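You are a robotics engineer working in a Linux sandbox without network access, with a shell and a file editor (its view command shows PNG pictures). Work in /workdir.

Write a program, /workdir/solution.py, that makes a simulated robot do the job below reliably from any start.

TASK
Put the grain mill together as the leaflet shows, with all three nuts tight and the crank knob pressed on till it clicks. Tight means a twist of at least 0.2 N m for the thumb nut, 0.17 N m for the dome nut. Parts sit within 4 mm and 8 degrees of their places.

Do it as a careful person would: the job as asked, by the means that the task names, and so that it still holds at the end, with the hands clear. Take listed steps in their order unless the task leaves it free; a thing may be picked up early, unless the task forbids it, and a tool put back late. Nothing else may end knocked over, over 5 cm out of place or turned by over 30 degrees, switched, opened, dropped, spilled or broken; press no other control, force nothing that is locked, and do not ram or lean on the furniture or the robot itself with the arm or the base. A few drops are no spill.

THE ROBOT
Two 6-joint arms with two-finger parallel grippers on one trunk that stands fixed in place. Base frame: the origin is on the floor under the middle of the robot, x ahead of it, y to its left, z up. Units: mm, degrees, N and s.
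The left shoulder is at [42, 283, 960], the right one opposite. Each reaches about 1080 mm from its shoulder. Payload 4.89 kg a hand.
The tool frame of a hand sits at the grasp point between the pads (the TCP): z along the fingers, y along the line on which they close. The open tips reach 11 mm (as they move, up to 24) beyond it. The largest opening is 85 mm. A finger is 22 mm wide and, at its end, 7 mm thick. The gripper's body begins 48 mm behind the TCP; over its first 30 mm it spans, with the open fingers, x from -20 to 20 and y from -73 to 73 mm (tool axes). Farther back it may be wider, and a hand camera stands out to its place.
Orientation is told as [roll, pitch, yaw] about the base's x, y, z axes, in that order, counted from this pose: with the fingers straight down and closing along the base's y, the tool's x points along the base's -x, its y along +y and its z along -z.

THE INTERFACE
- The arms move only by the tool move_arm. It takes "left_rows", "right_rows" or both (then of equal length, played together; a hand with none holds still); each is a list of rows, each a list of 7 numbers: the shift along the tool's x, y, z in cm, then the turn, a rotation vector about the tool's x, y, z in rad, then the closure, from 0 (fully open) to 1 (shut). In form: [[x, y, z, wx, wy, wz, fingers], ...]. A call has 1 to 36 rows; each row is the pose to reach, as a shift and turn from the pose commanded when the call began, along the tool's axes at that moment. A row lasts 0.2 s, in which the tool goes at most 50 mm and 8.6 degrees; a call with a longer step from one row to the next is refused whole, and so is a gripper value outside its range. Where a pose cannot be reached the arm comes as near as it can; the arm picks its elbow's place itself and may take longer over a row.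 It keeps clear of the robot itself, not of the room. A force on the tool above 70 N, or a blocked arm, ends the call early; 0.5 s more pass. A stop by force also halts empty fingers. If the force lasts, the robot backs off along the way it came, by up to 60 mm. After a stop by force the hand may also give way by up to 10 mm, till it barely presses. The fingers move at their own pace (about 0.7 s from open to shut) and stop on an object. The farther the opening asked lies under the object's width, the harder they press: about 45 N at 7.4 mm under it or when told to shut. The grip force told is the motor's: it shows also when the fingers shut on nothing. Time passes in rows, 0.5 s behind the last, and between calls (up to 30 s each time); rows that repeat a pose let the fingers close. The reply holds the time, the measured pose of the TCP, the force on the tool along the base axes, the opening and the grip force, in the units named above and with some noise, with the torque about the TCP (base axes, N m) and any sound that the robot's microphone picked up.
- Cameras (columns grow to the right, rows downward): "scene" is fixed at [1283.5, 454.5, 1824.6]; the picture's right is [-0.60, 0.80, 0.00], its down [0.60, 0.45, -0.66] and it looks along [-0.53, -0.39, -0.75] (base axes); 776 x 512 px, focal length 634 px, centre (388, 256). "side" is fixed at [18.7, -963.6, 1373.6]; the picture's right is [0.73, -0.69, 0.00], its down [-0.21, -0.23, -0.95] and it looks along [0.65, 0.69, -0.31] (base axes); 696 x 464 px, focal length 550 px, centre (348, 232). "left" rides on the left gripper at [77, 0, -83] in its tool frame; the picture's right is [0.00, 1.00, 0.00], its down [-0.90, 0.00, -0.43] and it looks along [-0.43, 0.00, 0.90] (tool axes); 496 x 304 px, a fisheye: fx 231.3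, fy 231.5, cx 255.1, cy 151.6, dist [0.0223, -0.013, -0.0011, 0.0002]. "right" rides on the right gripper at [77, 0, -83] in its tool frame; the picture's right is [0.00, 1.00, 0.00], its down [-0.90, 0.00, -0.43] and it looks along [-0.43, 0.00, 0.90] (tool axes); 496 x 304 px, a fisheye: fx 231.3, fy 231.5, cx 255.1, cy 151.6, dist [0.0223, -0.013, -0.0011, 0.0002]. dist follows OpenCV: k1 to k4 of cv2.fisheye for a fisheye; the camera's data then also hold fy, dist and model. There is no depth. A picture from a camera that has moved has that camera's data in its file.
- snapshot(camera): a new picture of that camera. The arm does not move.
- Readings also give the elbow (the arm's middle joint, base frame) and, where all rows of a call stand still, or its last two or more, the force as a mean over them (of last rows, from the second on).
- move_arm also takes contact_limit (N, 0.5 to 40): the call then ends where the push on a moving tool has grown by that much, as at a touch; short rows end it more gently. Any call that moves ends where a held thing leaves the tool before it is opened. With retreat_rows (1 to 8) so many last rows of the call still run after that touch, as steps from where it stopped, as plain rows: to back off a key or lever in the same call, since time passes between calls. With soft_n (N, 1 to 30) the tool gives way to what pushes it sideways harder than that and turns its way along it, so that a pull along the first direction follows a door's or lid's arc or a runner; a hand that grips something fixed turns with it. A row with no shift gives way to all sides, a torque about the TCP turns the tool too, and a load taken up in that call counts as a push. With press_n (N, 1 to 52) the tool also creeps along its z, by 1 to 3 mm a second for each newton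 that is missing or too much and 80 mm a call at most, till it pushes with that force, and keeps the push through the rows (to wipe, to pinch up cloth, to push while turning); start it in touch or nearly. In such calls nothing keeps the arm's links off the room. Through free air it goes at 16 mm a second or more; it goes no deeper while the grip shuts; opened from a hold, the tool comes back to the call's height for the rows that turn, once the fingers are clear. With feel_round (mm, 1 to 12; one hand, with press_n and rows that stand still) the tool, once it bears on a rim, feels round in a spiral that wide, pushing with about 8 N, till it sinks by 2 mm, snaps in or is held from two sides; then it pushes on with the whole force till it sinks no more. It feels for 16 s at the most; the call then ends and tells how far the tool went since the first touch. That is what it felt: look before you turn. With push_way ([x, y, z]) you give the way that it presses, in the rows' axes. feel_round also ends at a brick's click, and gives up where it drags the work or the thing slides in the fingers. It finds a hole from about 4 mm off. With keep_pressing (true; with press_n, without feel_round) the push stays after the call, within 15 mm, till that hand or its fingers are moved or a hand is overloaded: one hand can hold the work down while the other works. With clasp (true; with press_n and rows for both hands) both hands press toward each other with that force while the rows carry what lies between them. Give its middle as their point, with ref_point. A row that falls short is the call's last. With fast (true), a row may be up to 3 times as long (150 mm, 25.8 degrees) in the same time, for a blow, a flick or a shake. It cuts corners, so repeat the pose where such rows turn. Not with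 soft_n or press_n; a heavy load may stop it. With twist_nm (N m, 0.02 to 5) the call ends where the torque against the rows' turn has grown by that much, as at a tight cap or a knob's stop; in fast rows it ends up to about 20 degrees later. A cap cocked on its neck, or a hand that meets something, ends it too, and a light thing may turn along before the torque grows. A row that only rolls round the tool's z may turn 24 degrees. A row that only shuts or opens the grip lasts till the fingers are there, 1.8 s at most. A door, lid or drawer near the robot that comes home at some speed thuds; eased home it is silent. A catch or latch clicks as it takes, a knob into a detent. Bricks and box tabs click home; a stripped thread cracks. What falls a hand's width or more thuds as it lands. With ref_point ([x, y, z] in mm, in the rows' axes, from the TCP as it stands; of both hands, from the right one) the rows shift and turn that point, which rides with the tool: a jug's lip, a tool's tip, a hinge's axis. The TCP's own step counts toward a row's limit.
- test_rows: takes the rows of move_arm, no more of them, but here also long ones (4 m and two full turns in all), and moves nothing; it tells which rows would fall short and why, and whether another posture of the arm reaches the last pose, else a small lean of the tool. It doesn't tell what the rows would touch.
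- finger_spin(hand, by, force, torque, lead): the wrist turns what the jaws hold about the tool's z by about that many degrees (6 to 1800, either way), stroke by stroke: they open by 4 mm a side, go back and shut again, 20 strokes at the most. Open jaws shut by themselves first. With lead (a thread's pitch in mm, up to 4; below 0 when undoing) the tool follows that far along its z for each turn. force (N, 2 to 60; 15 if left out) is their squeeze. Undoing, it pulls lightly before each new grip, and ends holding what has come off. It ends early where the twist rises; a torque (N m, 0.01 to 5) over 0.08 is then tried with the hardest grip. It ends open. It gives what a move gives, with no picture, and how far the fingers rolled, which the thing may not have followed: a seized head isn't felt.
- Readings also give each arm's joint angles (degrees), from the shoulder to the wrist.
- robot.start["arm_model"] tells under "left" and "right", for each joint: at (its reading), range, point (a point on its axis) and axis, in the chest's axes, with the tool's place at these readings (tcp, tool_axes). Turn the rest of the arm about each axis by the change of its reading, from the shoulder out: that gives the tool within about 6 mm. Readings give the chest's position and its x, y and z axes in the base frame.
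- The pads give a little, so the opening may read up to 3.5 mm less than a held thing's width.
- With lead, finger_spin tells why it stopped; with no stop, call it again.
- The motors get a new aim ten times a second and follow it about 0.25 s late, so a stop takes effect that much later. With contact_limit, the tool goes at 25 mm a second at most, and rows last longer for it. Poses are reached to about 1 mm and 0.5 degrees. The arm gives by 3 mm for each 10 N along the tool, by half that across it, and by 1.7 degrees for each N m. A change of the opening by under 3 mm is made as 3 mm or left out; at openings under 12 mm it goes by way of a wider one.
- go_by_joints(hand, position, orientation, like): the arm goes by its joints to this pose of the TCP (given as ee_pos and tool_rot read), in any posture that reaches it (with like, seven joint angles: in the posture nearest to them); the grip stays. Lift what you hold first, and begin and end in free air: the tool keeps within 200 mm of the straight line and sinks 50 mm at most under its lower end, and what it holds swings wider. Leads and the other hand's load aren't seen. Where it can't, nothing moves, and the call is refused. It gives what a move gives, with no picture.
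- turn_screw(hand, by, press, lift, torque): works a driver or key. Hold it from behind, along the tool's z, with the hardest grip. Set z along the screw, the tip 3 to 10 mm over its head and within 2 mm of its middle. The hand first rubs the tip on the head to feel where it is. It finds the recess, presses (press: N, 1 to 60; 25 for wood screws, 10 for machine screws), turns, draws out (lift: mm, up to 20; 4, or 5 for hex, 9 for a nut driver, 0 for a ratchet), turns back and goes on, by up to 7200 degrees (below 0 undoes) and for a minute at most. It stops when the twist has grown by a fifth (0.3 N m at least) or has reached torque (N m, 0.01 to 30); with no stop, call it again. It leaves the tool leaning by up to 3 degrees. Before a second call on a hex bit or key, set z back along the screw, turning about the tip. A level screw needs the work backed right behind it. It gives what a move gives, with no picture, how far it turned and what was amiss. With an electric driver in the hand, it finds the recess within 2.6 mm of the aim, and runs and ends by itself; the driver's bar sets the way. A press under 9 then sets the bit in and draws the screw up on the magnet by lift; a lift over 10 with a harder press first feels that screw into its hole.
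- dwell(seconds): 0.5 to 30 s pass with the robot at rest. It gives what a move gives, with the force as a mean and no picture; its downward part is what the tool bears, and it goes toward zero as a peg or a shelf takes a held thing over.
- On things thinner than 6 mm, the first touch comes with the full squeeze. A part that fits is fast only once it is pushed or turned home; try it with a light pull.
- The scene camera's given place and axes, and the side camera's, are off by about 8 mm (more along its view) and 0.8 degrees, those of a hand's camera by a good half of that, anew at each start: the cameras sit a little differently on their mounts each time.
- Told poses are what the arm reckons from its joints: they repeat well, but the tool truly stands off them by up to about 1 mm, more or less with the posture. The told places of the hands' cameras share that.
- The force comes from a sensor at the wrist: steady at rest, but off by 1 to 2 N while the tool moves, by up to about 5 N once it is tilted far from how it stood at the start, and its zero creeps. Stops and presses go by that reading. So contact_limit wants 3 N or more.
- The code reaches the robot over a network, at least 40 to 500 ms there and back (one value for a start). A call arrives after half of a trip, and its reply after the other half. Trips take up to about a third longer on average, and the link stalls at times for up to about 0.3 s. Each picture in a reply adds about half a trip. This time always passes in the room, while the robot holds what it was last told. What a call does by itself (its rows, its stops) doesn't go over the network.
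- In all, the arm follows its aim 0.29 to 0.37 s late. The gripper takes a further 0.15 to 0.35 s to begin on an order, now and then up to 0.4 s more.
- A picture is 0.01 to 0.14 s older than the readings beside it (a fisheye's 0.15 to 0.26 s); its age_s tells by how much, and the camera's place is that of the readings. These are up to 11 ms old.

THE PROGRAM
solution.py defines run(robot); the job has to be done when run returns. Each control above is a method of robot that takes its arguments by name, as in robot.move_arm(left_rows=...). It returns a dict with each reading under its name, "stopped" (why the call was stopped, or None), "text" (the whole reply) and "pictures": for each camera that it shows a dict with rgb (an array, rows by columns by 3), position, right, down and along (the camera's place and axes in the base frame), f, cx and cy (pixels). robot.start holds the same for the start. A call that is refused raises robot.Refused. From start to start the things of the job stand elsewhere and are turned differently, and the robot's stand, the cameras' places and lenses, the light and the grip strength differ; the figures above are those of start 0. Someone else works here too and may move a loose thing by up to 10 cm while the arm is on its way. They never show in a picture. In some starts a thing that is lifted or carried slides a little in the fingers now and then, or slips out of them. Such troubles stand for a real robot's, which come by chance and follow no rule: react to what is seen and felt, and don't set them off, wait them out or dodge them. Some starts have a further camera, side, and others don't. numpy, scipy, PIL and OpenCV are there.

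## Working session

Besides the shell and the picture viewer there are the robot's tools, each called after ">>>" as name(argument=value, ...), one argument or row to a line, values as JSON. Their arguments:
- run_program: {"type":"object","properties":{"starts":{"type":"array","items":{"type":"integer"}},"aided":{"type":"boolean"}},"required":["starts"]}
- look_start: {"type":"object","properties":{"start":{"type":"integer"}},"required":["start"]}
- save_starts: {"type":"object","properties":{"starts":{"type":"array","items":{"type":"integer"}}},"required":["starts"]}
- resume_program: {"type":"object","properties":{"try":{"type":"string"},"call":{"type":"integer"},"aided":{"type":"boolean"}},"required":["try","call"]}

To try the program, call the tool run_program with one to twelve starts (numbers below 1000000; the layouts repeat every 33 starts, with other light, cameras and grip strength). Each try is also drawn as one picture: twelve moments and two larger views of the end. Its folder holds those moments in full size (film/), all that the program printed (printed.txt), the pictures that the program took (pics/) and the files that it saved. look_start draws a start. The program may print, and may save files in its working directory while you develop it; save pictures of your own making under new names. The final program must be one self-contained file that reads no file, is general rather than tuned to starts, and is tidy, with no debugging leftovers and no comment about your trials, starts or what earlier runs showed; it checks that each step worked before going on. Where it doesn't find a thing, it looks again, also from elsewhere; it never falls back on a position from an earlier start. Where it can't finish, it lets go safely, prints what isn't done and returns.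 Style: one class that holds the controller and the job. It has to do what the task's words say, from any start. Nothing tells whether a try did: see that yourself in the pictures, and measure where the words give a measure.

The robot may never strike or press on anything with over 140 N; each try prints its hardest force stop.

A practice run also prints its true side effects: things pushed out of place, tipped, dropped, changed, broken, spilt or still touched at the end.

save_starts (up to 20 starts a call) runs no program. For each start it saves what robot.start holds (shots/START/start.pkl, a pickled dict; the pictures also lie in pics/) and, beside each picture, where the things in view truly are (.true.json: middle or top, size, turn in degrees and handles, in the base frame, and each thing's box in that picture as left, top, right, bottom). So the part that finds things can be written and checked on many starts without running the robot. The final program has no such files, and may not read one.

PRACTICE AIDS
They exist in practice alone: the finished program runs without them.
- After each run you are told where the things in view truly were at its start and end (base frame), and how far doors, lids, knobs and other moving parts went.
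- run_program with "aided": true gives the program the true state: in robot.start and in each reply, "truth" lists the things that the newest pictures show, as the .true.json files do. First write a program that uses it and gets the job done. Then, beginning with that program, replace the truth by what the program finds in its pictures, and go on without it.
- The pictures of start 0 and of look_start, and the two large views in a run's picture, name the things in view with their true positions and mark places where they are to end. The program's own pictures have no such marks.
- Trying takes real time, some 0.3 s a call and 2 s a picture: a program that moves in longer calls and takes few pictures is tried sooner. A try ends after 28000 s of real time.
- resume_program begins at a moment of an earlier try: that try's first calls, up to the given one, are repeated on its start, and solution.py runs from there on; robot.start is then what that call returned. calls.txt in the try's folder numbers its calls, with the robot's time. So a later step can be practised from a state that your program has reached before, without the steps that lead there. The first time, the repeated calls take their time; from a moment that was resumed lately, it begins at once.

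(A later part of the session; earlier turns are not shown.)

```bash
cd /workdir && cat src/h_job.py && cat src/b_parts.py
```

```text
    # ------------------------------------------------------------ nuts

    def upright_hand(self, point):
        return max(SIDE, key=lambda hand: reach_margin(hand, (point + 50 * UP, DOWN)))

    def hover_over(self, hand, part, opening, roll):
        """Brings an upright hand over a round part of the mill; gives the middle of the part's foot."""
        self.closure[hand] = closure_for(opening)
        self.travel({hand: upright(hand, part.pose[0] + (part.kind.height + 15) * UP, part.kind.width, roll)}, rest=3)
        views = [self.look(hand)]
        self.measure_mill(views)
        return np.append(self.measure(part, views, FIRM).pose[0][:2], part.pose[0][2])

    def straighten_spindle(self):
        """Pinches the spindle's tip from two ways, which brings it over the mill's middle if it leans."""
        tip = point_of(self.body.pose, (0, 0, 227))
        hand = self.upright_hand(tip)
        self.park(OTHER[hand])
        self.closure[hand] = closure_for(44)
        self.travel({hand: upright(hand, tip, 6, -45)})
        for angle in (90, 0):
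            self.set_jaws([hand], 0)
            self.set_jaws([hand], 44)
            self.roll(hand, angle, 22)

    def come_onto(self, hand, nut, roll=-155):
        """Sets the open fingers round a nut."""
        foot = self.hover_over(hand, nut, nut.kind.width + 9, roll)
        grip = upright(hand, foot + 4 * UP, nut.kind.width, roll)
        self.glide({hand: (np.append(grip[0][:2], self.aim[hand][0][2]), grip[1])}, 10)
        self.glide({hand: grip}, 4, contact_limit=8)
        if self.miss(hand, grip) > 4:
            raise Trouble(f"the fingers did not get round the {nut.name}")

    def stroke(self, hand, nut, angle, step, twist):
        """Takes a new grip on a nut and turns it; tells whether the twist was reached."""
        wide = closure_for(nut.kind.width + 9)
        back = -155 - self.wrist(hand)
        rows = [[0, 0, 0, 0, 0, np.radians(each), wide] for each in np.linspace(0, back, int(abs(back) / 23) + 2)]
        self.closure[hand] = 1.0
        self.command("move_arm", **{hand + "_rows": rows + [rows[-1], rows[-1][:6] + [1.0]]})
        self.track_aim(hand)
        if abs(self.opening(hand) - nut.kind.width) > 3.5:
            raise Trouble(f"the {nut.name} is not between the fingers")
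        thread, start = THREADS[nut.name], self.wrist(hand)
        stopped = self.roll(hand, angle, step, thread.pitch, twist_nm=twist)
        height = nut.seat[0][2] - thread.pitch * (self.wrist(hand) - start) / 360
        self.seat(nut, placed(*nut.seat[0][:2], max(height, thread.home)))
        return "torque" in (stopped or "")

    def run_down(self, hand, nut):
        """Spins a nut down its thread till it bears."""
        thread = THREADS[nut.name]
        for _ in range(int(360 / 315 * (nut.seat[0][2] - thread.home) / thread.pitch) + 4):
            if self.stroke(hand, nut, 315, 22, 0.16) and nut.seat[0][2] < thread.home + 1.5:
                break
        self.seat(nut, placed(*nut.seat[0][:2], thread.home))

    def touch_top(self, hand, top, opening):
        """Brings the fingertips from straight above onto a point; tells how high over it they touch."""
        self.set_jaws([hand], opening)
        self.glide({hand: (top + (tip_reach(opening) + 7) * UP, self.aim[hand][1])}, 10)
        if not self.shift(hand, -13 * UP, 1.3, contact_limit=4):
            raise Trouble("the fingertips touched nothing")
        return self.pose(hand)[0][2] - tip_reach(opening) - top[2]

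    def press_tight(self, hand, nut):
        """Turns a nut on a little with the fingertips pressing on its top; gives the greatest twist felt."""
        thread, felt = THREADS[nut.name], 0
        top = np.append(self.aim[hand][0][:2], nut.pose[0][2] + thread.bearing)
        self.set_jaws([hand], nut.kind.width + 9)
        self.glide({hand: (top + 38 * UP, self.aim[hand][1])}, 8)
        self.roll(hand, -20 - self.wrist(hand), 22)
        self.command("dwell", seconds=0.5)
        idle = self.state[hand + "_moment"][2]
        self.touch_top(hand, top, thread.opening)
        self.press(hand, 50, 6, keep_pressing=True)
        for _ in range(4):
            if felt < thread.twist:
                self.roll(hand, 9, 2.5, press_n=50, keep_pressing=True)
                felt = max(felt, self.state[hand + "_moment"][2] - idle)
        self.shift(hand, 20 * UP, 6)
        self.track_aim(hand)
        return felt

    def tighten(self, hand, nut):
        """Twists a nut tight from above, as a grip on its sides slips too early."""
        thread, felt = THREADS[nut.name], 0
        for _ in range(4):
            felt = max(felt, self.press_tight(hand, nut))
            if felt > thread.twist:
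                return
        if felt < thread.tight:
            raise Trouble(f"the {nut.name} is not tight")

    def screw_on(self, name, tighten):
        """Runs a thumb nut down, and tightens it if that is asked."""
        nut = self.parts[name]
        hand = self.upright_hand(nut.pose[0])
        self.park(OTHER[hand])
        self.come_onto(hand, nut)
        self.run_down(hand, nut)
        if tighten:
            self.tighten(hand, nut)
        self.let_go(hand)

    def block_crank(self, hand):
        """Puts shut fingers into the crank's way, so that the spindle cannot turn along; gives where it will rest."""
        bearings = SIDE[hand] * 110 + np.arange(-45.0, 46, 5)
        matrices = rot_z(bearings) @ rot_y(45) @ rot_z(180) @ DOWN
        poses = self.body.pose[0] + apply(rot_z(bearings), vec(86, 0, 203)) - tip_reach(0) * matrices[:, :, 2], matrices
        free = abs(wrap(bearings - yaw_of(self.parts["crank"].pose[1]))) > 30
        score = self.rate(hand, poses, (0,), self.blocks(), 40, free) - abs(bearings - SIDE[hand] * 110) / 30
        if score.max() == -np.inf:
            raise Trouble("the crank cannot be held")
        self.closure[hand] = 1.0
        self.travel({hand: (poses[0][score.argmax()], matrices[score.argmax()])})
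        return bearings[score.argmax()] + 17

    def turn_crank_to(self, yaw):
        """Counts the crank, and the knob if it is on, as pointing so in the mill's frame."""
        crank, knob = self.parts["crank"], self.parts["knob"]
        self.seat(crank, placed(*crank.seat[0], yaw))
        if knob.seat is not None:
            self.seat(knob, compose(crank.seat, placed(PIN, 0, 8)))

    def find_crank(self):
        crank, nut = self.parts["crank"], self.parts["dome nut"]
        views = self.inspect(self.nearest_hand(nut.pose[0]), [nut.pose[0]] * 2, 190, without=["dome nut"])
        self.measure_mill(views)
        self.measure_spin(crank, views, range(0, 360, 6))
        self.turn_crank_to(yaw_of(crank.seat[1]))

    def screw_on_dome_nut(self):
        nut = self.parts["dome nut"]
        hand = self.upright_hand(nut.pose[0])
        self.find_crank()
        self.park(hand)
        rest = self.block_crank(OTHER[hand])
        self.come_onto(hand, nut)
        self.run_down(hand, nut)
        self.tighten(hand, nut)
        self.let_go(hand)
        self.turn_crank_to(rest - yaw_of(self.body.pose[1]))
        self.park(OTHER[hand])
        self.find_crank()

    # ------------------------------------------------------------ crank, knob and tray

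    def press_knob(self):
        """Presses the knob onto its pin till it clicks."""
        knob = self.parts["knob"]
        hand = self.upright_hand(knob.pose[0])
        self.park(OTHER[hand])
        top = self.hover_over(hand, knob, 40, 0) + knob.kind.height * UP
        height = self.touch_top(hand, top, 0)
        clicked = False
        for force in (28, 42):
            if not clicked:
                self.press(hand, force, 10)
                clicked = "heard" in self.state["text"]
        self.shift(hand, 14 * UP, 8)
        self.track_aim(hand)
        if not clicked and min(height, self.touch_top(hand, top, 0)) > -1.3:
            raise Trouble("the knob did not click")
        self.seat(knob, compose(self.parts["crank"].seat, placed(PIN, 0, 8)))
        self.closure[hand] = closure_for(40)

    def set_crank(self):
        """Turns the crank by its nut till it points as the leaflet shows."""
        nut = self.parts["dome nut"]
        for left in (4, 3, 2, 1, 0):
            self.find_crank()
            off = yaw_of(self.parts["crank"].seat[1])
            if abs(off) < (3.5 if left else 7):
                return
            if left:
                hand = self.upright_hand(nut.pose[0])
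                self.park(OTHER[hand])
                self.come_onto(hand, nut, -off / 2)
                self.set_jaws([hand], 0)
                self.roll(hand, off, 8)
                self.let_go(hand)
                self.turn_crank_to(0)
                self.shift(hand, 50 * UP)
        self.undone.append("the crank does not point as in the leaflet")

    def slide_tray_in(self):
        """Takes the tray by a wall and slides it into the body, that wall's corner first, as far as the fingers allow."""
        tray = self.parts["tray"]
        self.look_at(self.body)
        hand = self.pick(tray)
        side = np.sign(inverse(self.held[hand].pose)[0][0])
        corner = side * 48, 76.8, 0

        def holding(across, depth, up, yaw):
            """The tool pose with that corner so far outward and inward from its place at the body's face."""
            place = compose(self.body.pose, placed(side * (48 + across), depth - 75, 12 + up, side * yaw))
            return self.holding_at(hand, compose(place, inverse(placed(*corner))))

        def move(across, depth, up, yaw, pace, **options):
            """Goes there; tells how deep in the corner is then."""
            self.glide({hand: holding(across, depth, up, yaw)}, pace, **options)
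            return seen_from(self.body.pose, point_of(self.held_pose(hand), corner))[1] + 75

        for _ in range(3):
            self.travel({hand: holding(-6, -16, 0, 9)}, rest=3)
            self.look(hand)
            for up in (0, 2.5, -2.5, 5, -5, 7.5):
                move(-6, -7, up, 9, 8)
                if move(-6, 10, up, 9, 1.5, contact_limit=5) < 6:
                    continue
                move(2, 10, up, 9, 3, contact_limit=6)
                move(2, 22, up, 4, 1.5, contact_limit=6)
                if any(move(0, 66, up / 2, 0, 2.5, contact_limit=limit) > least for limit, least in ((6, 55), (6, 45), (8, 32))):
                    self.release(hand)
                    self.seat(tray, placed(0, seen_from(self.body.pose, tray.pose[0])[1], 10))
                    return
                move(0, 8, up, 7, 4)
            move(-6, -16, 0, 9, 8)
        raise Trouble("the tray does not go into the body")

    def measure_tray(self):
        """Tells by sight how far the tray stands out of its home."""
        tray = self.parts["tray"]
        found = self.measure(tray, self.look_at(tray), (2, 6, 2, 4, 4, 3), spread=5)
        if found.score < 0.2:
            tray.seat, tray.pose, tray.lost_at, tray.views = None, None, tray.pose[0], []
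            raise Trouble("the tray is not in the body")
        self.seat(tray, placed(0, min(seen_from(self.body.pose, found.pose[0])[1], TRAY_HOME), 10))
        return TRAY_HOME - tray.seat[0][1]

    def push_tray_home(self):
        """Pushes the tray in by its knob with shut fingertips, till it stops."""
        tray, inward = self.parts["tray"], self.body.pose[1][:, 1]
        matrices = np.array([self.body.pose[1] @ rot_z(-90) @ rot_y(45) @ rot_z(spin) @ DOWN for spin in (0, 180)])
        poses = point_of(tray.pose, (0, -105, 13)) - tip_reach(0) * matrices[:, :, 2], matrices
        scores = {hand: self.rate(hand, poses, (0,), self.blocks(), 40) - np.linalg.norm(self.aim[hand][0] - poses[0][0]) / 200
                  for hand in SIDE}
        hand = max(SIDE, key=lambda hand: scores[hand].max())
        self.park(OTHER[hand])
        self.closure[hand] = 1.0
        start = poses[0][scores[hand].argmax()], matrices[scores[hand].argmax()]
        self.travel({hand: start})
        home = start[0] + (19.7 + TRAY_HOME - tray.seat[0][1]) * inward
        self.glide({hand: (home - 9 * inward, start[1])}, 4, contact_limit=6)
        for limit in (6, 8, 8):
            stopped = self.glide({hand: (home + 7 * inward, start[1])}, 1.3, contact_limit=limit)
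            short = (home - self.pose(hand)[0]) @ inward
            if short < 2.5:
                break
        self.shift(hand, -25 * inward, 10)
        self.seat(tray, placed(0, TRAY_HOME - max(short, 0), 10))
        self.closure[hand] = closure_for(40)
        if short > 2.5 or not stopped:
            raise Trouble("the tray did not come home")

    # ------------------------------------------------------------ the job

    def attempt(self, action, *arguments):
        """Does a piece of the job, starting it afresh when something goes wrong."""
        for left in (3, 2, 1, 0):
            try:
                if self.mill_lost:
                    self.find_mill_again()
                return action(*arguments)
            except (Trouble, self.robot.Refused) as trouble:
                print(trouble)
                self.come_clear()
                if not left:
                    raise Trouble(str(trouble)) from trouble

    def come_clear(self):
        for hand in SIDE:
            for _ in range(2):
                try:
                    self.let_go(hand)
                    self.park(hand)
                    break
                except (Trouble, self.robot.Refused) as trouble:
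                    print(trouble)

    def mount_part(self, name):
        """Puts a part in, unless it is in already, and checks that it sits."""
        part = self.parts[name]
        if part.seat is None:
            self.put_in(name)
        if name == "crank":
            self.seat(part, (part.seat[0], rot_z(yaw_of(part.seat[1])) @ rot_y(6)))
        views = self.check_seat(part)
        if name == "runner stone":
            self.measure_spin(part, views, range(0, 90, 9), (vec(0, 0, 22), 9))

    def mount_bridge(self):
        if self.parts["bridge"].seat is None:
            self.straighten_spindle()
        self.mount_part("bridge")

    def mount_thumb_nut(self, name, tighten):
        self.mount_part(name)
        self.screw_on(name, tighten)
        self.check_seat(self.parts[name])

    def mount_dome_nut(self):
        self.mount_part("dome nut")
        self.screw_on_dome_nut()
        self.check_seat(self.parts["dome nut"])

    def mount_knob(self):
        self.mount_part("knob")
        self.press_knob()

    def mount_tray(self):
        if self.parts["tray"].seat is None:
            self.slide_tray_in()
        self.measure_tray()
        self.push_tray_home()
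        if self.measure_tray() > 3.5:
            raise Trouble("the tray is not home")

    def pieces(self):
        """The job in the leaflet's order: what each piece does, and how."""
        def mount(*names):
            return [(f"fit the {name}", self.mount_part, name) for name in names]

        return [("find the parts", self.take_stock), ("find the body's opening", self.find_front),
                ("set the body right", self.site_mill),
                *mount("bed stone", "spring", "runner stone", "spindle", "feed cone", "casing", "hopper"),
                ("fit the bridge", self.mount_bridge),
                ("run the first thumb nut down", self.mount_thumb_nut, "first thumb nut", False),
                ("tighten the second thumb nut", self.mount_thumb_nut, "second thumb nut", True),
                ("tighten the first thumb nut", self.mount_thumb_nut, "first thumb nut", True),
                *mount("bushing", "collar", "crank"),
                ("tighten the dome nut", self.mount_dome_nut), ("press the knob on", self.mount_knob),
                ("set the crank", self.set_crank), ("slide the tray in", self.mount_tray),
                ("check the crank", self.set_crank)]

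    def run(self):
        pieces = self.pieces()
        try:
            while pieces:
                self.attempt(*pieces[0][1:])
                pieces.pop(0)
        except Trouble:
            self.undone += [piece[0] for piece in pieces]
        self.come_clear()
        print("Not done: " + "; ".join(self.undone) if self.undone else "The mill is put together.")


# ---------------------------------------------------------------- the parts
# A part's frame has its origin under its middle, z up as it sits in the mill.

def side_grips(width, floors, leans, rim=-9, walls=(0,), shift=0.0, along=(0,), yaws=(0,), cost=0):
    """Grips across a part, or on its wall, with the pads' lowest corner at one of the floors.

    What stands round the seat reaches up to rim, so from a lower grip the part has to drop home.
    A shift toward the hand keeps the pads off the ground where the part lies on its side."""
    grips = []
    for (rank, floor), lean, wall, x, yaw in product(enumerate(floors), leans, walls, along, yaws):
        matrix = rot_z(yaw) @ rot_y(lean) @ DOWN
        focus = rot_z(yaw) @ vec(shift * np.sign(lean), wall, floor + 11 * (abs(matrix[2, 0]) + abs(matrix[2, 2])))
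        grips.append(Record(pose=(focus + rot_z(yaws[0])[:, 0] * x - matrix[:, 2] * (tip_reach(width) - 11), matrix), width=width,
                            drop=max(rim + 1.5 - floor, 0), cost=cost + abs(lean) / 15 + 2 * rank + shift / 2))
    return grips


def lying_grips(width, length):
    """More grips on a round part that lies on its side: on its two ends, or across it from its foot."""
    matrices = [np.column_stack([(0, side, 0), (0, 0, side), (1, 0, 0)]) for side in (1.0, -1.0)]
    ends = [Record(pose=(vec(width / 4 - tip_reach(length), 0, length / 2), matrix), width=length, drop=0, cost=3)
            for matrix in matrices]
    return ends + side_grips(width, [max(length - 27, length / 2 - 15)], (110, 125, -110, -125), shift=width / 5, cost=-5)


def round_kind(radius, height, width, grips, hollow=0, play=14, reversible=False):
    size = min(radius / 2, 6)
    rings = [circle(radius - size, z, int(radius / size * 3)) for z in (size, height - size)]
    balls = np.column_stack([np.vstack(rings), np.full(2 * len(rings[0]), size * 1.2)])
    spins = np.arange(0.0, 360, 15)
    return Record(width=width, play=play, grips=grips, spins=spins, fits=spins, balls=balls, height=height,
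                  spare_grips=lying_grips(width, height) if radius < 20 else [],
                  solids=[box((0, 0, 0), (0, 0, height), radius, hollow)], round=True, reversible=reversible)


def box(low, high, radius=0, hollow=0):
    low, high = vec(*low), vec(*high)
    return Record(centre=(low + high) / 2, half=(high - low) / 2, radius=radius, hollow=hollow)


def boxy_kind(solids, width, grips, spins, play=14, fits=None, spare_grips=()):
    balls = []
    for solid in solids:
        axes = [np.linspace(-half, half, int(half / 10) + 2) if half else [0] for half in solid.half]
        points = np.stack(np.meshgrid(*axes), -1).reshape(-1, 3)
        balls += [(*(solid.centre + point), solid.radius + 1) for point in points]
    return Record(width=width, play=play, grips=grips, spins=vec(*spins), fits=vec(*fits or spins), balls=np.array(balls),
                  spare_grips=spare_grips, solids=solids, round=False, reversible=False,
                  height=max(solid.centre[2] + solid.half[2] for solid in solids))


def part_blocks(kind, pose):
    blocks = []
    for solid in kind.solids:
        centre, axis = carried(pose, solid.centre[None])[0], pose[1][:, 2]
        top = centre[2] + abs(pose[1][2]) @ solid.half + solid.radius * np.linalg.norm(axis[:2])
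        along = pose[1][:, 0] if solid.half[0] else axis
        yaw = np.degrees(np.arctan2(along[1], along[0]))
        half = abs(rot_z(-yaw) @ pose[1])[:2] @ solid.half
        if solid.radius and abs(axis[2]) < 0.5:
            blocks.append(block(centre, top, half + vec(abs(axis[2]), 1) * solid.radius, yaw))
        else:
            blocks.append(block(centre, top, half, yaw, solid.radius, solid.hollow))
    return blocks


POST = 62.0
PIN = 90.0
SQUARE = (0, 90, 180, 270)
LEANS = (0, -15, 15, -25, 30, 45, 60)
STEEP = (45, -45, 60, 35, 75, 90)
KINDS = {
    "body": boxy_kind([box((-72, -72, 0), (72, 72, 75), 3)] + [box((x, 0, 75), (x, 0, 197), 4) for x in (-POST, POST)],
                      8, [], [0]),
    "bed stone": round_kind(35, 20, 70, side_grips(70, [4, 9], LEANS), play=15),
    "spring": round_kind(12, 20, 23, side_grips(23, [10], LEANS, 20) + side_grips(23, [6], STEEP, 20, shift=5.5),
                         reversible=True),
    "runner stone": round_kind(35, 22, 70, side_grips(70, [4, 9], LEANS), play=15),
    "spindle": boxy_kind([box((0, 0, 0), (0, 0, 177), 5.5)], 10, side_grips(10, [128], (0, -30, 30, -45, 45, 60)),
                         SQUARE, play=24),
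    "feed cone": round_kind(15, 22, 30, side_grips(30, [2], (-20, -25, -30, 30, 45, 60)) + side_grips(30, [1], STEEP, shift=3)),
    "casing": round_kind(50, 50, 10, side_grips(10, [41], (-45, -30, 30, 45, 60), 42, (-45, 45)), 40, play=14),
    "hopper": round_kind(54, 57, 5, side_grips(5, [47], (-45, -30, -20, 20, 30, 45), walls=(-53, 53)), 50, play=12),
    "bridge": boxy_kind([box((-62, 0, 0), (62, 0, 10), 13)], 26,
                        side_grips(26, [1.5], (0, -15, 15), along=(-31, 31), yaws=(0, 180))
                        + side_grips(26, [-2, 1], (-45, -30, 30, 45), along=(-15, 0, 15), yaws=(0, 180)), (0, 180)),
    "thumb nut": round_kind(13, 15, 25.5, side_grips(25.5, [3, 0], LEANS) + side_grips(25.5, [0], STEEP, shift=4.5)),
    "bushing": round_kind(12, 19, 23, side_grips(23, [9], LEANS, 9) + side_grips(23, [4.5], STEEP, 9, shift=5.5)),
    "collar": round_kind(10, 20, 19.5, side_grips(19.5, [4, 9], LEANS) + side_grips(19.5, [2], STEEP, shift=7),
                         reversible=True),
    "crank": boxy_kind([box((0, 0, 0), (PIN, 0, 8), 11), box((PIN, 0, 8), (PIN, 0, 30), 4)], 22,
                       side_grips(22, [-1.5, 1], (0, -15, 15, -30, 30, -45, 45), along=(30, 45), yaws=(0, 180))
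                       + side_grips(22, [0], (0, -30, 30), along=(23, 62), yaws=(0, 180), cost=4), (0,), fits=SQUARE,
                       spare_grips=side_grips(8, [11], (0, -25, 25), along=(PIN,), yaws=SQUARE)),
    "dome nut": round_kind(12, 21, 23.5, side_grips(23.5, [3, 0], LEANS) + side_grips(23.5, [-1], STEEP, shift=5.5)),
    "knob": round_kind(15, 47, 30, side_grips(30, [23], LEANS) + side_grips(30, [20], STEEP, shift=3)),
    "tray": boxy_kind([box((-48, -46.5, 0), (48, 76.5, 40)), box((-56, -56.5, 0), (56, -46.5, 46)),
                       box((0, -69, 0), (0, -60, 31), 8)], 5,
                      side_grips(5, [11], (0, -15, 15, -30, 30), walls=(-45.6, 45.6), along=(-12,), yaws=(90, -90)),
                      (0,), play=20),
}
PART_KINDS = {name: name for name in KINDS if name != "thumb nut"}
PART_KINDS.update({"first thumb nut": "thumb nut", "second thumb nut": "thumb nut"})

# What else stands there: its place from the small board's middle, and the room that it takes up.
FIXTURES = {
    "small board": Record(place=vec(0, 0, 0), solids=[
        box((-88, -103, 0), (88, 103, 8), 12), box((-25, -38, 0), (-25, -38, 20), 4),
        box((-43, 27, 0), (-39, 102, 18), 3), box((32, 27, 0), (36, 102, 18), 3)]),
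    "long board": Record(place=vec(10, 570, 0), solids=[
        box((-88, -218, 0), (88, 218, 8), 12), box((45, -70, 0), (75, -40, 38))]),
    "scale": Record(place=vec(140, 5, 0), solids=[
        box((13, -69, 0), (200, 69, 21), 15), box((24, -53, 0), (24, -53, 30), 12),
        box((6, 415, 0), (260, 900, 48)), box((35, 260, 0), (260, 900, 150))]),
    "sponge": Record(place=vec(180, 185, 0), solids=[box((-48, -33, 0), (48, 33, 34))]),
    "leaflet": Record(place=vec(12, -121, 0), solids=[
        box((back - 4, -432, 0), (200, 5, 1.54 * back + 16)) for back in range(0, 170, 10)]),
}


def step(name, on, seat, gates, mouth=None, around=40, keyed=False, rise=None):
    """A step of the leaflet: the part goes to a seat on another, through narrow places at these heights over it.

    It comes in from rise over the seat, which is measured by what shows around its mouth.
    A keyed part has a square at its last narrow place."""
    return Record(name=name, on=on, seat=placed(*seat), gates=vec(*gates), around=around, keyed=keyed,
                  mouth=vec(*mouth or (0, 0, KINDS[on].height)), rise=rise or max(gates) + 8)


STEPS = {each.name: each for each in [
    step("bed stone", "body", (0, 0, 75), (8,), (0, 0, 75), 110),
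    step("spring", "bed stone", (0, 0, 0), (20,)),
    step("runner stone", "body", (0, 0, 95), (8,), (0, 0, 75), 110),
    step("spindle", "runner stone", (0, 0, -37), (59, 18), keyed=True),
    step("feed cone", "spindle", (0, 0, 59), (118, 104, 96)),
    step("casing", "body", (0, 0, 75), (42,), (0, 0, 75), 110, rise=170),
    step("hopper", "casing", (0, 0, 43), (18, 7), around=55, rise=127),
    step("bridge", "body", (0, 0, 175), (60, 22), around=75),
    step("first thumb nut", "body", (POST, 0, 192.5), (4.5,), (POST, 0, 197)),
    step("second thumb nut", "body", (-POST, 0, 192.5), (4.5,), (-POST, 0, 197)),
    step("bushing", "spindle", (0, 0, 118), (59, 45, 37, 9)),
    step("collar", "spindle", (0, 0, 137), (40, 26, 18)),
    step("crank", "spindle", (0, 0, 157), (20, 6), keyed=True),
    step("dome nut", "spindle", (0, 0, 171.3), (5.7,)),
    step("knob", "crank", (PIN, 0, 10), (20,), (PIN, 0, 30)),
    step("tray", "body", (0, -84, 11.4), (0,), (0, -75, 40), 90),
]}

# A nut's pitch, its height when down, the twist that it needs and the one that it gets, a shift that its thread
# does not give way to, and the opening and height at which fingertips bear on its top.
THUMB_THREAD = Record(pitch=1.25, home=185, tight=0.2, twist=0.25, shake=2.5, opening=11, bearing=15)
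THREADS = {"first thumb nut": THUMB_THREAD, "second thumb nut": THUMB_THREAD,
           "dome nut": Record(pitch=1.0, home=223, tight=0.17, twist=0.22, shake=4, opening=0, bearing=21)}
TRAY_HOME = -27.0
```

```bash
cd /workdir && cat src/d_search.py src/d_fit.py && cat fr.py ed.py
```

```text
# ---------------------------------------------------------------- searching

PAINTS = {
    "wood": [(240, 213, 168), (217, 182, 126), (190, 143, 90), (140, 95, 55)],
    "grey stone": [(186, 180, 175), (150, 145, 140)],
    "pale stone": [(236, 223, 205), (220, 202, 178)],
    "steel": [(232, 230, 227), (185, 181, 176), (145, 140, 133)],
    "red": [(208, 143, 133), (191, 103, 97), (172, 62, 56), (120, 38, 33)],
    "brass": [(253, 253, 210), (248, 235, 115), (247, 239, 188), (222, 199, 110), (185, 148, 62), (138, 100, 35), (100, 70, 20)],
    "copper": [(241, 216, 175), (221, 175, 119), (193, 129, 80), (150, 85, 48), (98, 46, 19)],
    "black": [(85, 83, 85), (60, 59, 60), (40, 39, 39), (20, 19, 19)],
    "white": [(238, 238, 236), (215, 212, 207), (180, 177, 172)],
    "green": [(110, 150, 105), (84, 131, 87), (55, 95, 55)],
    "felt": [(135, 135, 138), (105, 105, 108), (80, 80, 82)],
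    "granite": [(120, 100, 85), (88, 74, 63), (55, 47, 42), (40, 31, 25)],
}


def paint_tables():
    """For each paint, how surely each of 32 x 32 x 32 colours is that paint rather than the ground."""
    def tone(rgb):
        red, green, blue = np.moveaxis(np.log(np.asarray(rgb) + 8.0), -1, 0)
        return np.stack([(red + green + blue) / 0.66, (red - green) / 0.065, (green - blue) / 0.09], -1)

    cube = tone(np.moveaxis(np.mgrid[4:256:8, 4:256:8, 4:256:8], 0, -1).reshape(-1, 1, 3))
    likely = {paint: ((1 + ((cube - tone(colours)) ** 2).sum(-1) / 6) ** -4).max(1) for paint, colours in PAINTS.items()}
    return {paint: (own / (own + 0.04 + likely["granite"] + likely["felt"] * (paint != "felt"))).astype(np.float32)
            for paint, own in likely.items()}


PAINT_TABLES = paint_tables()


def develop(view, mount, balls=None):
    """Adds the camera's true place and the maps that searching and fitting need to a view."""
    view.eye = compose(view.tool, mount)
    view.clear = clear_of(view, mount, gripper_balls(view.opening) if balls is None else balls)
    view.vacant, view.maps = view.clear.copy(), {}
    view.shade = np.sqrt(view.rgb + 10)
    view.colours = ((blur(view.rgb, 0.6) // 8) @ [1024, 32, 1]).astype(np.int16)
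    dy, dx = np.gradient(blur(view.shade, 0.6), axis=(0, 1))
    energy = (dx * dx + dy * dy).sum(-1) + 0.5 ** 2
    view.grain = np.dstack([(dy * dy - dx * dx).sum(-1), -2 * (dx * dy).sum(-1)]) / energy[..., None]
    return view


def paint_map(view, paint):
    if paint not in view.maps:
        view.maps[paint] = PAINT_TABLES[paint][view.colours] * view.vacant
    return view.maps[paint]


def soft_grain(view, sigma):
    if sigma not in view.maps:
        view.maps[sigma] = blur(view.grain * view.vacant[..., None], sigma) * max(sigma / 1.2, 1)
    return view.maps[sigma]


def lit_skin(shape, matrices, eyes):
    """Which skin points face upward and show, for each turn and eye (in the shape's frame)."""
    points = np.broadcast_to(shape.skin[:, 0] + 0.3 * shape.skin[:, 1], (len(eyes), len(shape.skin), 3))
    return (matrices[:, 2] @ shape.skin[:, 1].T > 0.4) & ~hidden(shape, points, eyes)


def paint_score(shape, pose, sights):
    """How well the shape's upper faces have their paints in the views."""
    total = count = 0
    for view, eye in sights:
        lit = lit_skin(shape, pose[1][None], seen_from(pose, eye[0])[None])[0]
        for paint in set(shape.paints[lit]):
            pixels = to_pixels(view.lens, eye, carried(pose, shape.skin[lit & (shape.paints == paint), 0]))[None]
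            clear = sample(view.clear, pixels, cv2.INTER_NEAREST) > 0
            total += PAINT_TABLES[paint][sample(view.colours, pixels, cv2.INTER_NEAREST)[clear]].sum()
            count += clear.sum()
    return total / (count + 1)


def match_score(shape, pose, sights):
    return edge_score(shape, pose, sights) * (0.3 + 0.7 * paint_score(shape, pose, sights))


def best_sights(views, spot, size, blocks, count=4):
    """The nearest views in which the spot's surroundings show."""
    ring = spot + np.vstack([circle(size / 2, 0, 8), [0, 0, 0]])
    rated = []
    for view in views:
        shown = sample(view.clear, to_pixels(view.lens, view.eye, ring)[None], cv2.INTER_NEAREST).mean()
        distance = np.linalg.norm(view.eye[0] - spot)
        line = spot + np.outer(np.arange(size / 2 + 15, distance, 5), unit(view.eye[0] - spot))
        covered = len(line) and (gaps(blocks, line, 0) < 0).sum() > 2
        if shown > 0.4 and not covered and view.eye[0][2] - spot[2] > 0.45 * distance:
            rated.append((distance / shown, len(rated), view))
    return [(view, view.eye) for _, _, view in sorted(rated)[:count]]


def blank_out(mask, view, shape, pose):
    """Clears what a thing covers from a mask of the view."""
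    for piece in shape.pieces:
        pixels = to_pixels(view.lens, view.eye, carried(pose, piece.rim))
        pixels = pixels[np.linalg.norm(pixels - view.lens.centre, axis=1) < 400].astype(np.int32)
        if len(pixels) > 2:
            hull = cv2.convexHull(pixels)
            cv2.fillConvexPoly(mask, hull, 0)
            cv2.polylines(mask, [hull], True, 0, 4)


def account_for(views, shape, pose):
    """Takes a thing that has been found out of what is left to search in the views."""
    for view in views:
        view.maps = {}
        blank_out(view.vacant, view, shape, pose)


def floors_near(look, spot, scene, reach):
    """What a thing may stand on round a spot: its usual floors, then the tops of the mill."""
    aside = block_offsets(scene.ground, spot)[0]
    return [look.floors] + [[top] for top in sorted(set(scene.ground[aside < reach / 2, -1].round())) if top > COUNTER + 60]


def scan(shape, spot, matrices, floors, sights, reach):
    """The best place round the spot for each turn of the shape as it rests on one of the floors, best first."""
    step = np.clip(shape.size / 20, 2, 6)
    offsets = step * np.arange(-(reach // step), reach // step + 1)
    shifts = np.stack(np.meshgrid(offsets, offsets, vec(*floors) - floors[0]), -1).reshape(-1, 3).astype(np.float32)
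    origins = spot - matrices @ shape.centre
    origins[:, 2] = floors[0] - (matrices[:, 2] @ shape.cloud.T).min(1)
    edges, paints = np.zeros((2, len(matrices), len(shifts)))

    def spread_out(view, eye, points, chosen):
        turns, picks = np.nonzero(chosen & (np.cumsum(chosen, 1) % (chosen.sum(1, keepdims=True) // 50 + 1) == 0))
        places = origins[turns] + apply(matrices[turns], points[turns, picks])
        pixels = to_pixels(view.lens, eye, places)
        slopes = np.stack([to_pixels(view.lens, eye, places + axis) - pixels for axis in np.eye(3)], 1)
        share = turns == np.arange(len(matrices))[:, None]
        table = pixels[:, None].astype(np.float32) + shifts @ slopes.astype(np.float32)
        return turns, picks, slopes, table, (share / (share.sum(1, keepdims=True) + 3)).astype(np.float32)

    for view, eye in sights:
        eyes = apply(np.swapaxes(matrices, 1, 2), eye[0] - origins)
        points, directions, shown = outline(shape, eyes)
        turns, picks, slopes, table, share = spread_out(view, eye, points, shown)
        du, dv = unit(np.einsum("ni,nij->nj", apply(matrices[turns], directions[turns, picks]), slopes)).T
        sigma = 0.45 * step * view.lens.focal[0] / np.linalg.norm(eye[0] - spot)
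        grain = sample(soft_grain(view, round(2 * sigma + 0.5) / 2), table)
        edges += (share * (du * du - dv * dv)) @ grain[..., 0] + (share * 2 * du * dv) @ grain[..., 1]
        points = np.broadcast_to(shape.skin[:, 0], (len(eyes), len(shape.skin), 3))
        turns, picks, slopes, table, share = spread_out(view, eye, points, lit_skin(shape, matrices, eyes))
        for paint in set(shape.paints[picks]):
            own = shape.paints[picks] == paint
            paints += share[:, own] @ sample(paint_map(view, paint), table[own], cv2.INTER_NEAREST)
    scores = edges / len(sights) * (0.3 + 0.7 * paints / len(sights))
    return [(scores[k].max(), (origins[k] + shifts[scores[k].argmax()], matrices[k])) for k in np.argsort(-scores.max(1))]


def leanings(*sets):
    """Turns of a round part: for each tilt, so many directions."""
    return turn(np.vstack([circle(tilt, 0, count) for tilt, count in sets]))


def sweep(look, zone, views, scene, count):
    """The likeliest places of a thing in a zone (low and high corner), from a rough scan of its tiles."""
    reach = np.clip(look.shape.size, 26, 45)
    axes = [spaced(vec(low), vec(high), 1.9 * reach)[:, 0] for low, high in zip(*zone)]
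    hits, spots = [], []
    for x, y in np.stack(np.meshgrid(*axes), -1).reshape(-1, 2):
        floors = [np.mean(floors) for floors in floors_near(look, vec(x, y, 0), scene, reach)]
        spot = vec(x, y, max(floors) + look.shape.centre[2])
        sights = best_sights(views, spot, 1.5 * reach, scene.screens, 3)
        if sights:
            hits += scan(look.shape, spot, look.few_turns, floors, sights, reach)[:3]
    for _, pose in sorted(hits, key=lambda hit: -hit[0]):
        spot = pose[0] + pose[1] @ look.shape.centre
        if all(np.linalg.norm((spot - other)[:2]) > look.reach for other in spots):
            spots.append(spot)
    return spots[:count]


def refit(look, pose, sights, scene, spread=2.0, upright=None):
    """Fits a thing that rests on the ground and scores it; it stands upright more likely, and never tilts just a little."""
    shape = look.shape
    upright = slant(pose[1]) < 1 if upright is None else upright
    if upright or not look.tips:
        matrix = rot_z(yaw_of(pose[1]))
        upright, pose = True, (pose[0] + (pose[1] - matrix) @ shape.centre, matrix)
    pose = fit(shape, pose, sights, LEVEL if upright else LOOSE, ground=scene.ground if look.rests else None,
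               spreads=(spread, 2.5, 2, 1.5, 1, 1))
    afloat = hover_height(shape, pose, scene.ground) if look.rests else 0
    likely = 1 if upright else 0.92 if slant(pose[1]) > 300 / shape.size else 0.75
    score = match_score(shape, pose, sights) * likely * (0.5 + 0.5 / (1 + (afloat / 4) ** 2))
    return Record(score=score, pose=pose, centre=pose[0] + pose[1] @ shape.centre, sights=sights)


def search(look, spots, views, scene, reach=None, depth=4):
    """Fits of a thing round the spots, best first; depth tells how many of its turns are fitted at each."""
    shape, rough = look.shape, []
    for spot in spots:
        sights = best_sights(views, spot, min(shape.size, 120), scene.screens, look.sights)
        if sights:
            floors = np.concatenate(floors_near(look, spot, scene, look.reach))
            found = scan(shape, spot, look.turns, floors, sights[:look.sights - 1], reach or look.reach)
            upright = [hit for hit in found[depth:] if slant(hit[1][1]) < 1][:1]
            rough += [(score * (1 - 0.1 * rank), pose, sights) for rank, (score, pose) in enumerate(upright + found[:depth])]
    fits = [refit(look, pose, sights, scene, np.clip(shape.size / 35, 2, 5))
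            for _, pose, sights in sorted(rough, key=lambda entry: -entry[0])[:depth + 11]]
    fits.sort(key=lambda found: -found.score)
    fits += [refit(look, found.pose, found.sights, scene, 2.5, upright) for found in fits[:3] for upright in (False, True)
             if not upright or 1 < slant(found.pose[1]) < 25]
    return sorted(fits, key=lambda found: -found.score)


def in_doubt(fits, reversible):
    """Whether a fit that lies quite another way is nearly as good as the best."""
    cosines = [found.pose[1][:, 2] @ fits[0].pose[1][:, 2] for found in fits if found.score > 0.85 * fits[0].score]
    return min(np.abs(cosines) if reversible else cosines) < 0.93


def assign(candidates):
    """Gives each named thing one of its fits, no two at one place, so that the scores add up best."""
    places = []
    for found in sorted((found for fits in candidates.values() for found in fits), key=lambda found: -found.score):
        near = [k for k, place in enumerate(places) if np.linalg.norm((place - found.centre)[:2]) < 16]
        found.place = near[0] if near else len(places)
        places += [] if near else [found.centre]
    names = list(candidates)
    best = {(name, found.place): found for name in names for found in candidates[name][::-1]}
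    gains = np.array([[max(best[name, k].score - 0.15, 0) ** 1.5 if (name, k) in best else 0 for k in range(len(places) + 1)]
                      for name in names])
    return {names[i]: best[names[i], k] for i, k in zip(*linear_sum_assignment(-gains)) if gains[i, k] > 0}


def new_look(name, turns, few_turns, floors=(COUNTER, MAT), reach=None, rests=True):
    """How to search for a thing: the turns to try closely and roughly, and what it may stand on."""
    shape = SHAPES[name]
    return Record(shape=shape, least=LEAST_SCORES.get(name, 0.25), turns=turns, few_turns=few_turns, floors=floors, rests=rests, tips=slant(turns).max() > 1,
                  reach=reach or max(shape.size / 5, 8), sights=6 if shape.size > 200 else 4)


def yaws(step, end=360, start=0):
    return rot_z(np.arange(start, end, step))


LEAST_SCORES = {"spring": 0.17, "thumb nut": 0.19, "spindle": 0.15, "dome nut": 0.21}
SNUG = (0.1, 0.1, 0.12, 0.4, 0.4, 0.4)
FIRM = (0.5, 0.5, 0.03, 0.05, 0.05, 0.05)
LEVEL = (10, 10, 0.5, 0.3, 0.3, 10)
LOOSE = (8, 8, 1, 20, 20, 30)
TUMBLED = leanings((0, 1), (15, 6), (28, 10), (45, 12), (68, 12), (90, 24), (112, 12), (180, 1))
FEW_TUMBLED = leanings((0, 1), (30, 5), (90, 8))
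TIPPED = leanings((0, 1), (12, 8), (24, 12))
FEW_TIPPED = leanings((0, 1), (15, 4))
LOOKS = {
    "body": new_look("body", yaws(6), yaws(10, 90), [COUNTER]),
    "tray": new_look("tray", np.vstack([yaws(6), yaws(12) @ rot_y(2)]), yaws(10, 180)),
    "bridge": new_look("bridge", np.vstack([yaws(6, 180), yaws(12) @ rot_y(5)]), yaws(10, 180), (COUNTER, MAT, MAT + 10)),
    "crank": new_look("crank", np.vstack([yaws(8) @ tip for tip in turn([(0, 0, 0), (0, 9, 0), (0, -9, 0), (23, 0, 0), (-23, 0, 0)])]),
                      yaws(12, 180), (COUNTER, MAT, MAT + 10)),
    "spindle": new_look("spindle", yaws(360), yaws(360), [MAT], 20, rests=False),
    "knob": new_look("knob", TUMBLED, leanings((0, 1), (85, 12))),
    **{name: new_look(name, TIPPED, FEW_TIPPED) for name in ("bed stone", "runner stone", "casing", "hopper")},
    **{name: new_look(name, TUMBLED, FEW_TUMBLED)
       for name in ("spring", "feed cone", "thumb nut", "bushing", "collar", "dome nut")},
    **{name: new_look(name, yaws(3, 19, -18), yaws(5, 11, -10), [COUNTER], 40, rests=False) for name in FIXTURES},
}
LOOKALIKES = [("spring", "collar", "dome nut"), ("bed stone", "runner stone"), ("thumb nut", "bushing")]
BIG_PARTS = ("tray", "hopper", "casing", "runner stone", "bed stone")
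LONG_PARTS = ("bridge", "crank", "knob")
SMALL_PARTS = ("spring", "feed cone", "first thumb nut", "second thumb nut", "bushing", "collar", "dome nut")


def sights_of(views):
    return [(view, view.eye) for view in views]


def darkness(view, pose):
    """How bright the body's face is where its opening would be, against the band above; None if it does not show."""
    x, z = np.meshgrid(np.arange(-40.0, 41, 4), np.r_[38:51:3, 58:71:3])
    pixels = to_pixels(view.lens, view.eye, carried(pose, np.stack([x, np.full_like(x, -75), z], -1)))
    if sample(view.clear, pixels, cv2.INTER_NEAREST).mean() < 0.95:
        return None
    grey = sample(view.rgb, pixels).mean((1, 2))
    return grey[:5].mean() / grey[5:].mean()


# ---------------------------------------------------------------- fitting shapes to views

PROBES = np.arange(-10, 11) / 2
FAINT = 0.35


def edge_matches(shape, pose, view, eye, spread):
    """For each edge point that shows: its place, its normal per pixel, the picture's edge's offset and strength."""
    points, directions, shown = outline(shape, seen_from(pose, eye[0])[None])
    points, directions = carried(pose, points[shown]), directions[shown] @ pose[1].T
    whole = len(points)
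    if whole:
        clear = sample(view.clear, to_pixels(view.lens, eye, points)[None], cv2.INTER_NEAREST)[0] > 0
        points, directions = points[clear], directions[clear]
    if len(points) < 4:
        return None
    rays = points - eye[0]
    pixel = np.linalg.norm(rays, axis=1, keepdims=True) / view.lens.focal[0]
    normals = unit(np.cross(rays, directions))
    probes = points[:, None] + (normals * pixel)[:, None] * PROBES[:, None] * max(spread / 2, 1)
    along = (unit(np.cross(normals, rays)) * pixel)[:, None]
    before, middle, after = (sample(view.shade, to_pixels(view.lens, eye, probes + k * along), cv2.INTER_CUBIC)
                             for k in (-1, 0, 1))
    colours = (before + middle + after) / 3
    slope = np.linalg.norm(colours[:, 2:] - colours[:, :-2], axis=-1)
    drift = np.linalg.norm(after - before, axis=-1)[:, 2:-2] / 2
    left, peak, right = slope[:, :-2], slope[:, 1:-1], slope[:, 2:]
    offsets = (PROBES[2:-2] + (right - left) / 4 / np.maximum(2 * peak - left - right, 1e-6)) * max(spread / 2, 1)
    strength = np.where((peak >= left) & (peak > right), peak ** 2 / (peak ** 2 + 3 * drift ** 2 + FAINT ** 2), 0)
    best = (strength * peak ** 0.3 * np.exp(-0.5 * (offsets / spread) ** 2)).argmax(1)[:, None]
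    offsets, strength = (np.take_along_axis(a, best, 1)[:, 0] for a in (offsets, strength))
    return Record(points=points, normals=normals / pixel, offsets=np.where(strength > 0, offsets, 0), strength=strength,
                  share=len(points) / whole)


def hover_height(shape, pose, ground):
    """How far a shape floats over the ground's blocks; below zero, how far it is sunk into them."""
    aside, above = block_offsets(ground, carried(pose, shape.cloud))
    return np.clip(0, above[aside < 1.5].min(), above[aside < -1.5].min())


def resting_offset(shape, matrix):
    """Where a shape's origin is, from a spot on the ground, when it rests on that spot turned so."""
    return np.append(-(matrix @ shape.centre)[:2], -(shape.cloud @ matrix[2]).min())


def fit(shape, pose, sights, slack, anchor=None, ground=None, spreads=(2.5, 2, 1.5, 1, 1)):
    """Moves a shape till its edges lie on those of the views, given as pairs (view, eye).

    Slack tells how far (3 shifts, 3 turns) the pose may stray from the anchor, or from resting on the ground."""
    anchor = anchor or pose
    centre, matrix = pose[0] + pose[1] @ shape.centre, pose[1]
    home = anchor[0] + anchor[1] @ shape.centre
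    stiffness = np.diag(1 / vec(*slack) ** 2)
    for spread in spreads:
        matches = [edge_matches(shape, (centre - matrix @ shape.centre, matrix), view, eye, spread) for view, eye in sights]
        matches = [match for match in matches if match]
        if not matches:
            break
        rows = np.vstack([np.hstack([m.normals, np.radians(np.cross(m.points - centre, m.normals))]) for m in matches])
        offsets = np.concatenate([m.offsets for m in matches])
        trust = np.concatenate([m.strength * min(1, 50 / len(m.points)) for m in matches]) / 0.4 ** 2
        if ground is not None:
            home[2] = centre[2] - hover_height(shape, (centre - matrix @ shape.centre, matrix), ground)
        pull = stiffness @ np.append(home - centre, turn_of(anchor[1] @ matrix.T))
        step = np.zeros(6)
        for width in (spread, spread / 1.5, spread / 2):
            weighted = rows.T * trust / (1 + ((offsets - rows @ step) / width) ** 2)
            step = np.linalg.solve(weighted @ rows + stiffness, weighted @ offsets + pull)
        centre, matrix = centre + step[:3], turn(step[3:]) @ matrix
    return centre - matrix @ shape.centre, matrix


def edge_score(shape, pose, sights):
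    """The share of a shape's edges that the views bear out."""
    matches = [m for m in (edge_matches(shape, pose, view, eye, 1) for view, eye in sights) if m]
    return (sum(m.share * np.mean(m.strength * np.exp(-0.5 * (m.offsets / 0.7) ** 2)) for m in matches)
            / (sum(m.share for m in matches) + 0.1))


def edges_in_view(shape, pose, sights):
    return sum(len(m.points) for m in (edge_matches(shape, pose, view, eye, 1) for view, eye in sights) if m)
from rv import *
ims=[]; D=[]
for d in sorted(glob.glob('runs/03[34]_start*'))+sorted(glob.glob('runs/029_start*')):
    run=os.path.basename(d); M=metas(run)
    for c,m in M.items():
        if m['piece'] in(1,2) and m['truth'] and 'body' in m['truth']:
            t=m['truth']['body']; p=placed(*t['centre'][:2],COUNTER,t['yaw'])
            if t['tilt']>2: continue
            v=view(m)
            for y in (0,180):
                near=compose(p,placed(yaw=y)); face=point_of(near,(0,-75,45)); ang=angle_between(-near[1][:,1],v.eye[0]-face)
                if ang>75: continue
                x,z=np.meshgrid(np.arange(-75.0,76),np.arange(75.,-1,-1))
                px=to_pixels(v.lens,v.eye,carried(near,np.stack([x,np.full_like(x,-75),z],-1)))
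                if sample(v.clear,px,cv2.INTER_NEAREST).mean()<.8: continue
                rgb=sample(v.rgb,px); g=rgb.mean(-1); G=lambda z0,z1,x0=-42,x1=42: g[75-z1:76-z0,x0+75:x1+76]
                a=G(44,50).mean()/np.percentile(G(56,72),70); b=np.median(G(46,51),0)/np.median(G(56,59),0)
                band=np.log(G(61,68,-36,36).mean(0)+5); txt=np.std(band-cv2.blur(band[None],(11,1))[0])
                print(run,c,'front' if y==0 else 'back ',f'ang {ang:.0f} a {a:.2f} b {np.median(b):.2f} txt {txt:.3f}')
                im=cv2.resize(np.ascontiguousarray(rgb[...,::-1].clip(0,255).astype(np.uint8)),None,fx=2,fy=2); cv2.putText(im,f'{run[9:]} {ang:.0f}',(5,145),0,.5,(0,255,0),1); ims.append(im)
while len(ims)%5: ims.append(ims[0]*0)
cv2.imwrite('v_front.png',np.vstack([np.hstack(ims[k:k+5]) for k in range(0,len(ims),5)]))
def sub(f,a,b,n=1):
    f='/workdir/src/'+f; s=open(f).read(); assert s.count(a)>=1,('missing',f,a)
    if n: assert s.count(a)==n,(f,a,s.count(a))
    open(f,'w').write(s.replace(a,b))
def method(f,name,new):
    """replace a whole def (method or function) by new text"""
    import re
    f='/workdir/src/'+f; L=open(f).read().split('\n')
    i=[k for k,l in enumerate(L) if re.match(r'\s*def '+name+r'\(',l)]; assert len(i)==1,(name,i); i=i[0]
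    ind=len(L[i])-len(L[i].lstrip()); j=i+1
    while j<len(L) and (not L[j].strip() or len(L[j])-len(L[j].lstrip())>ind): j+=1
    while not L[j-1].strip(): j-=1
    if L[i-1].strip().startswith('@'): i-=1
    L[i:j]=new.strip('\n').split('\n') if new.strip() else []
    if not new.strip() and not L[i-1].strip() and i<len(L) and not L[i].strip(): del L[i]
    open(f,'w').write('\n'.join(L))
```

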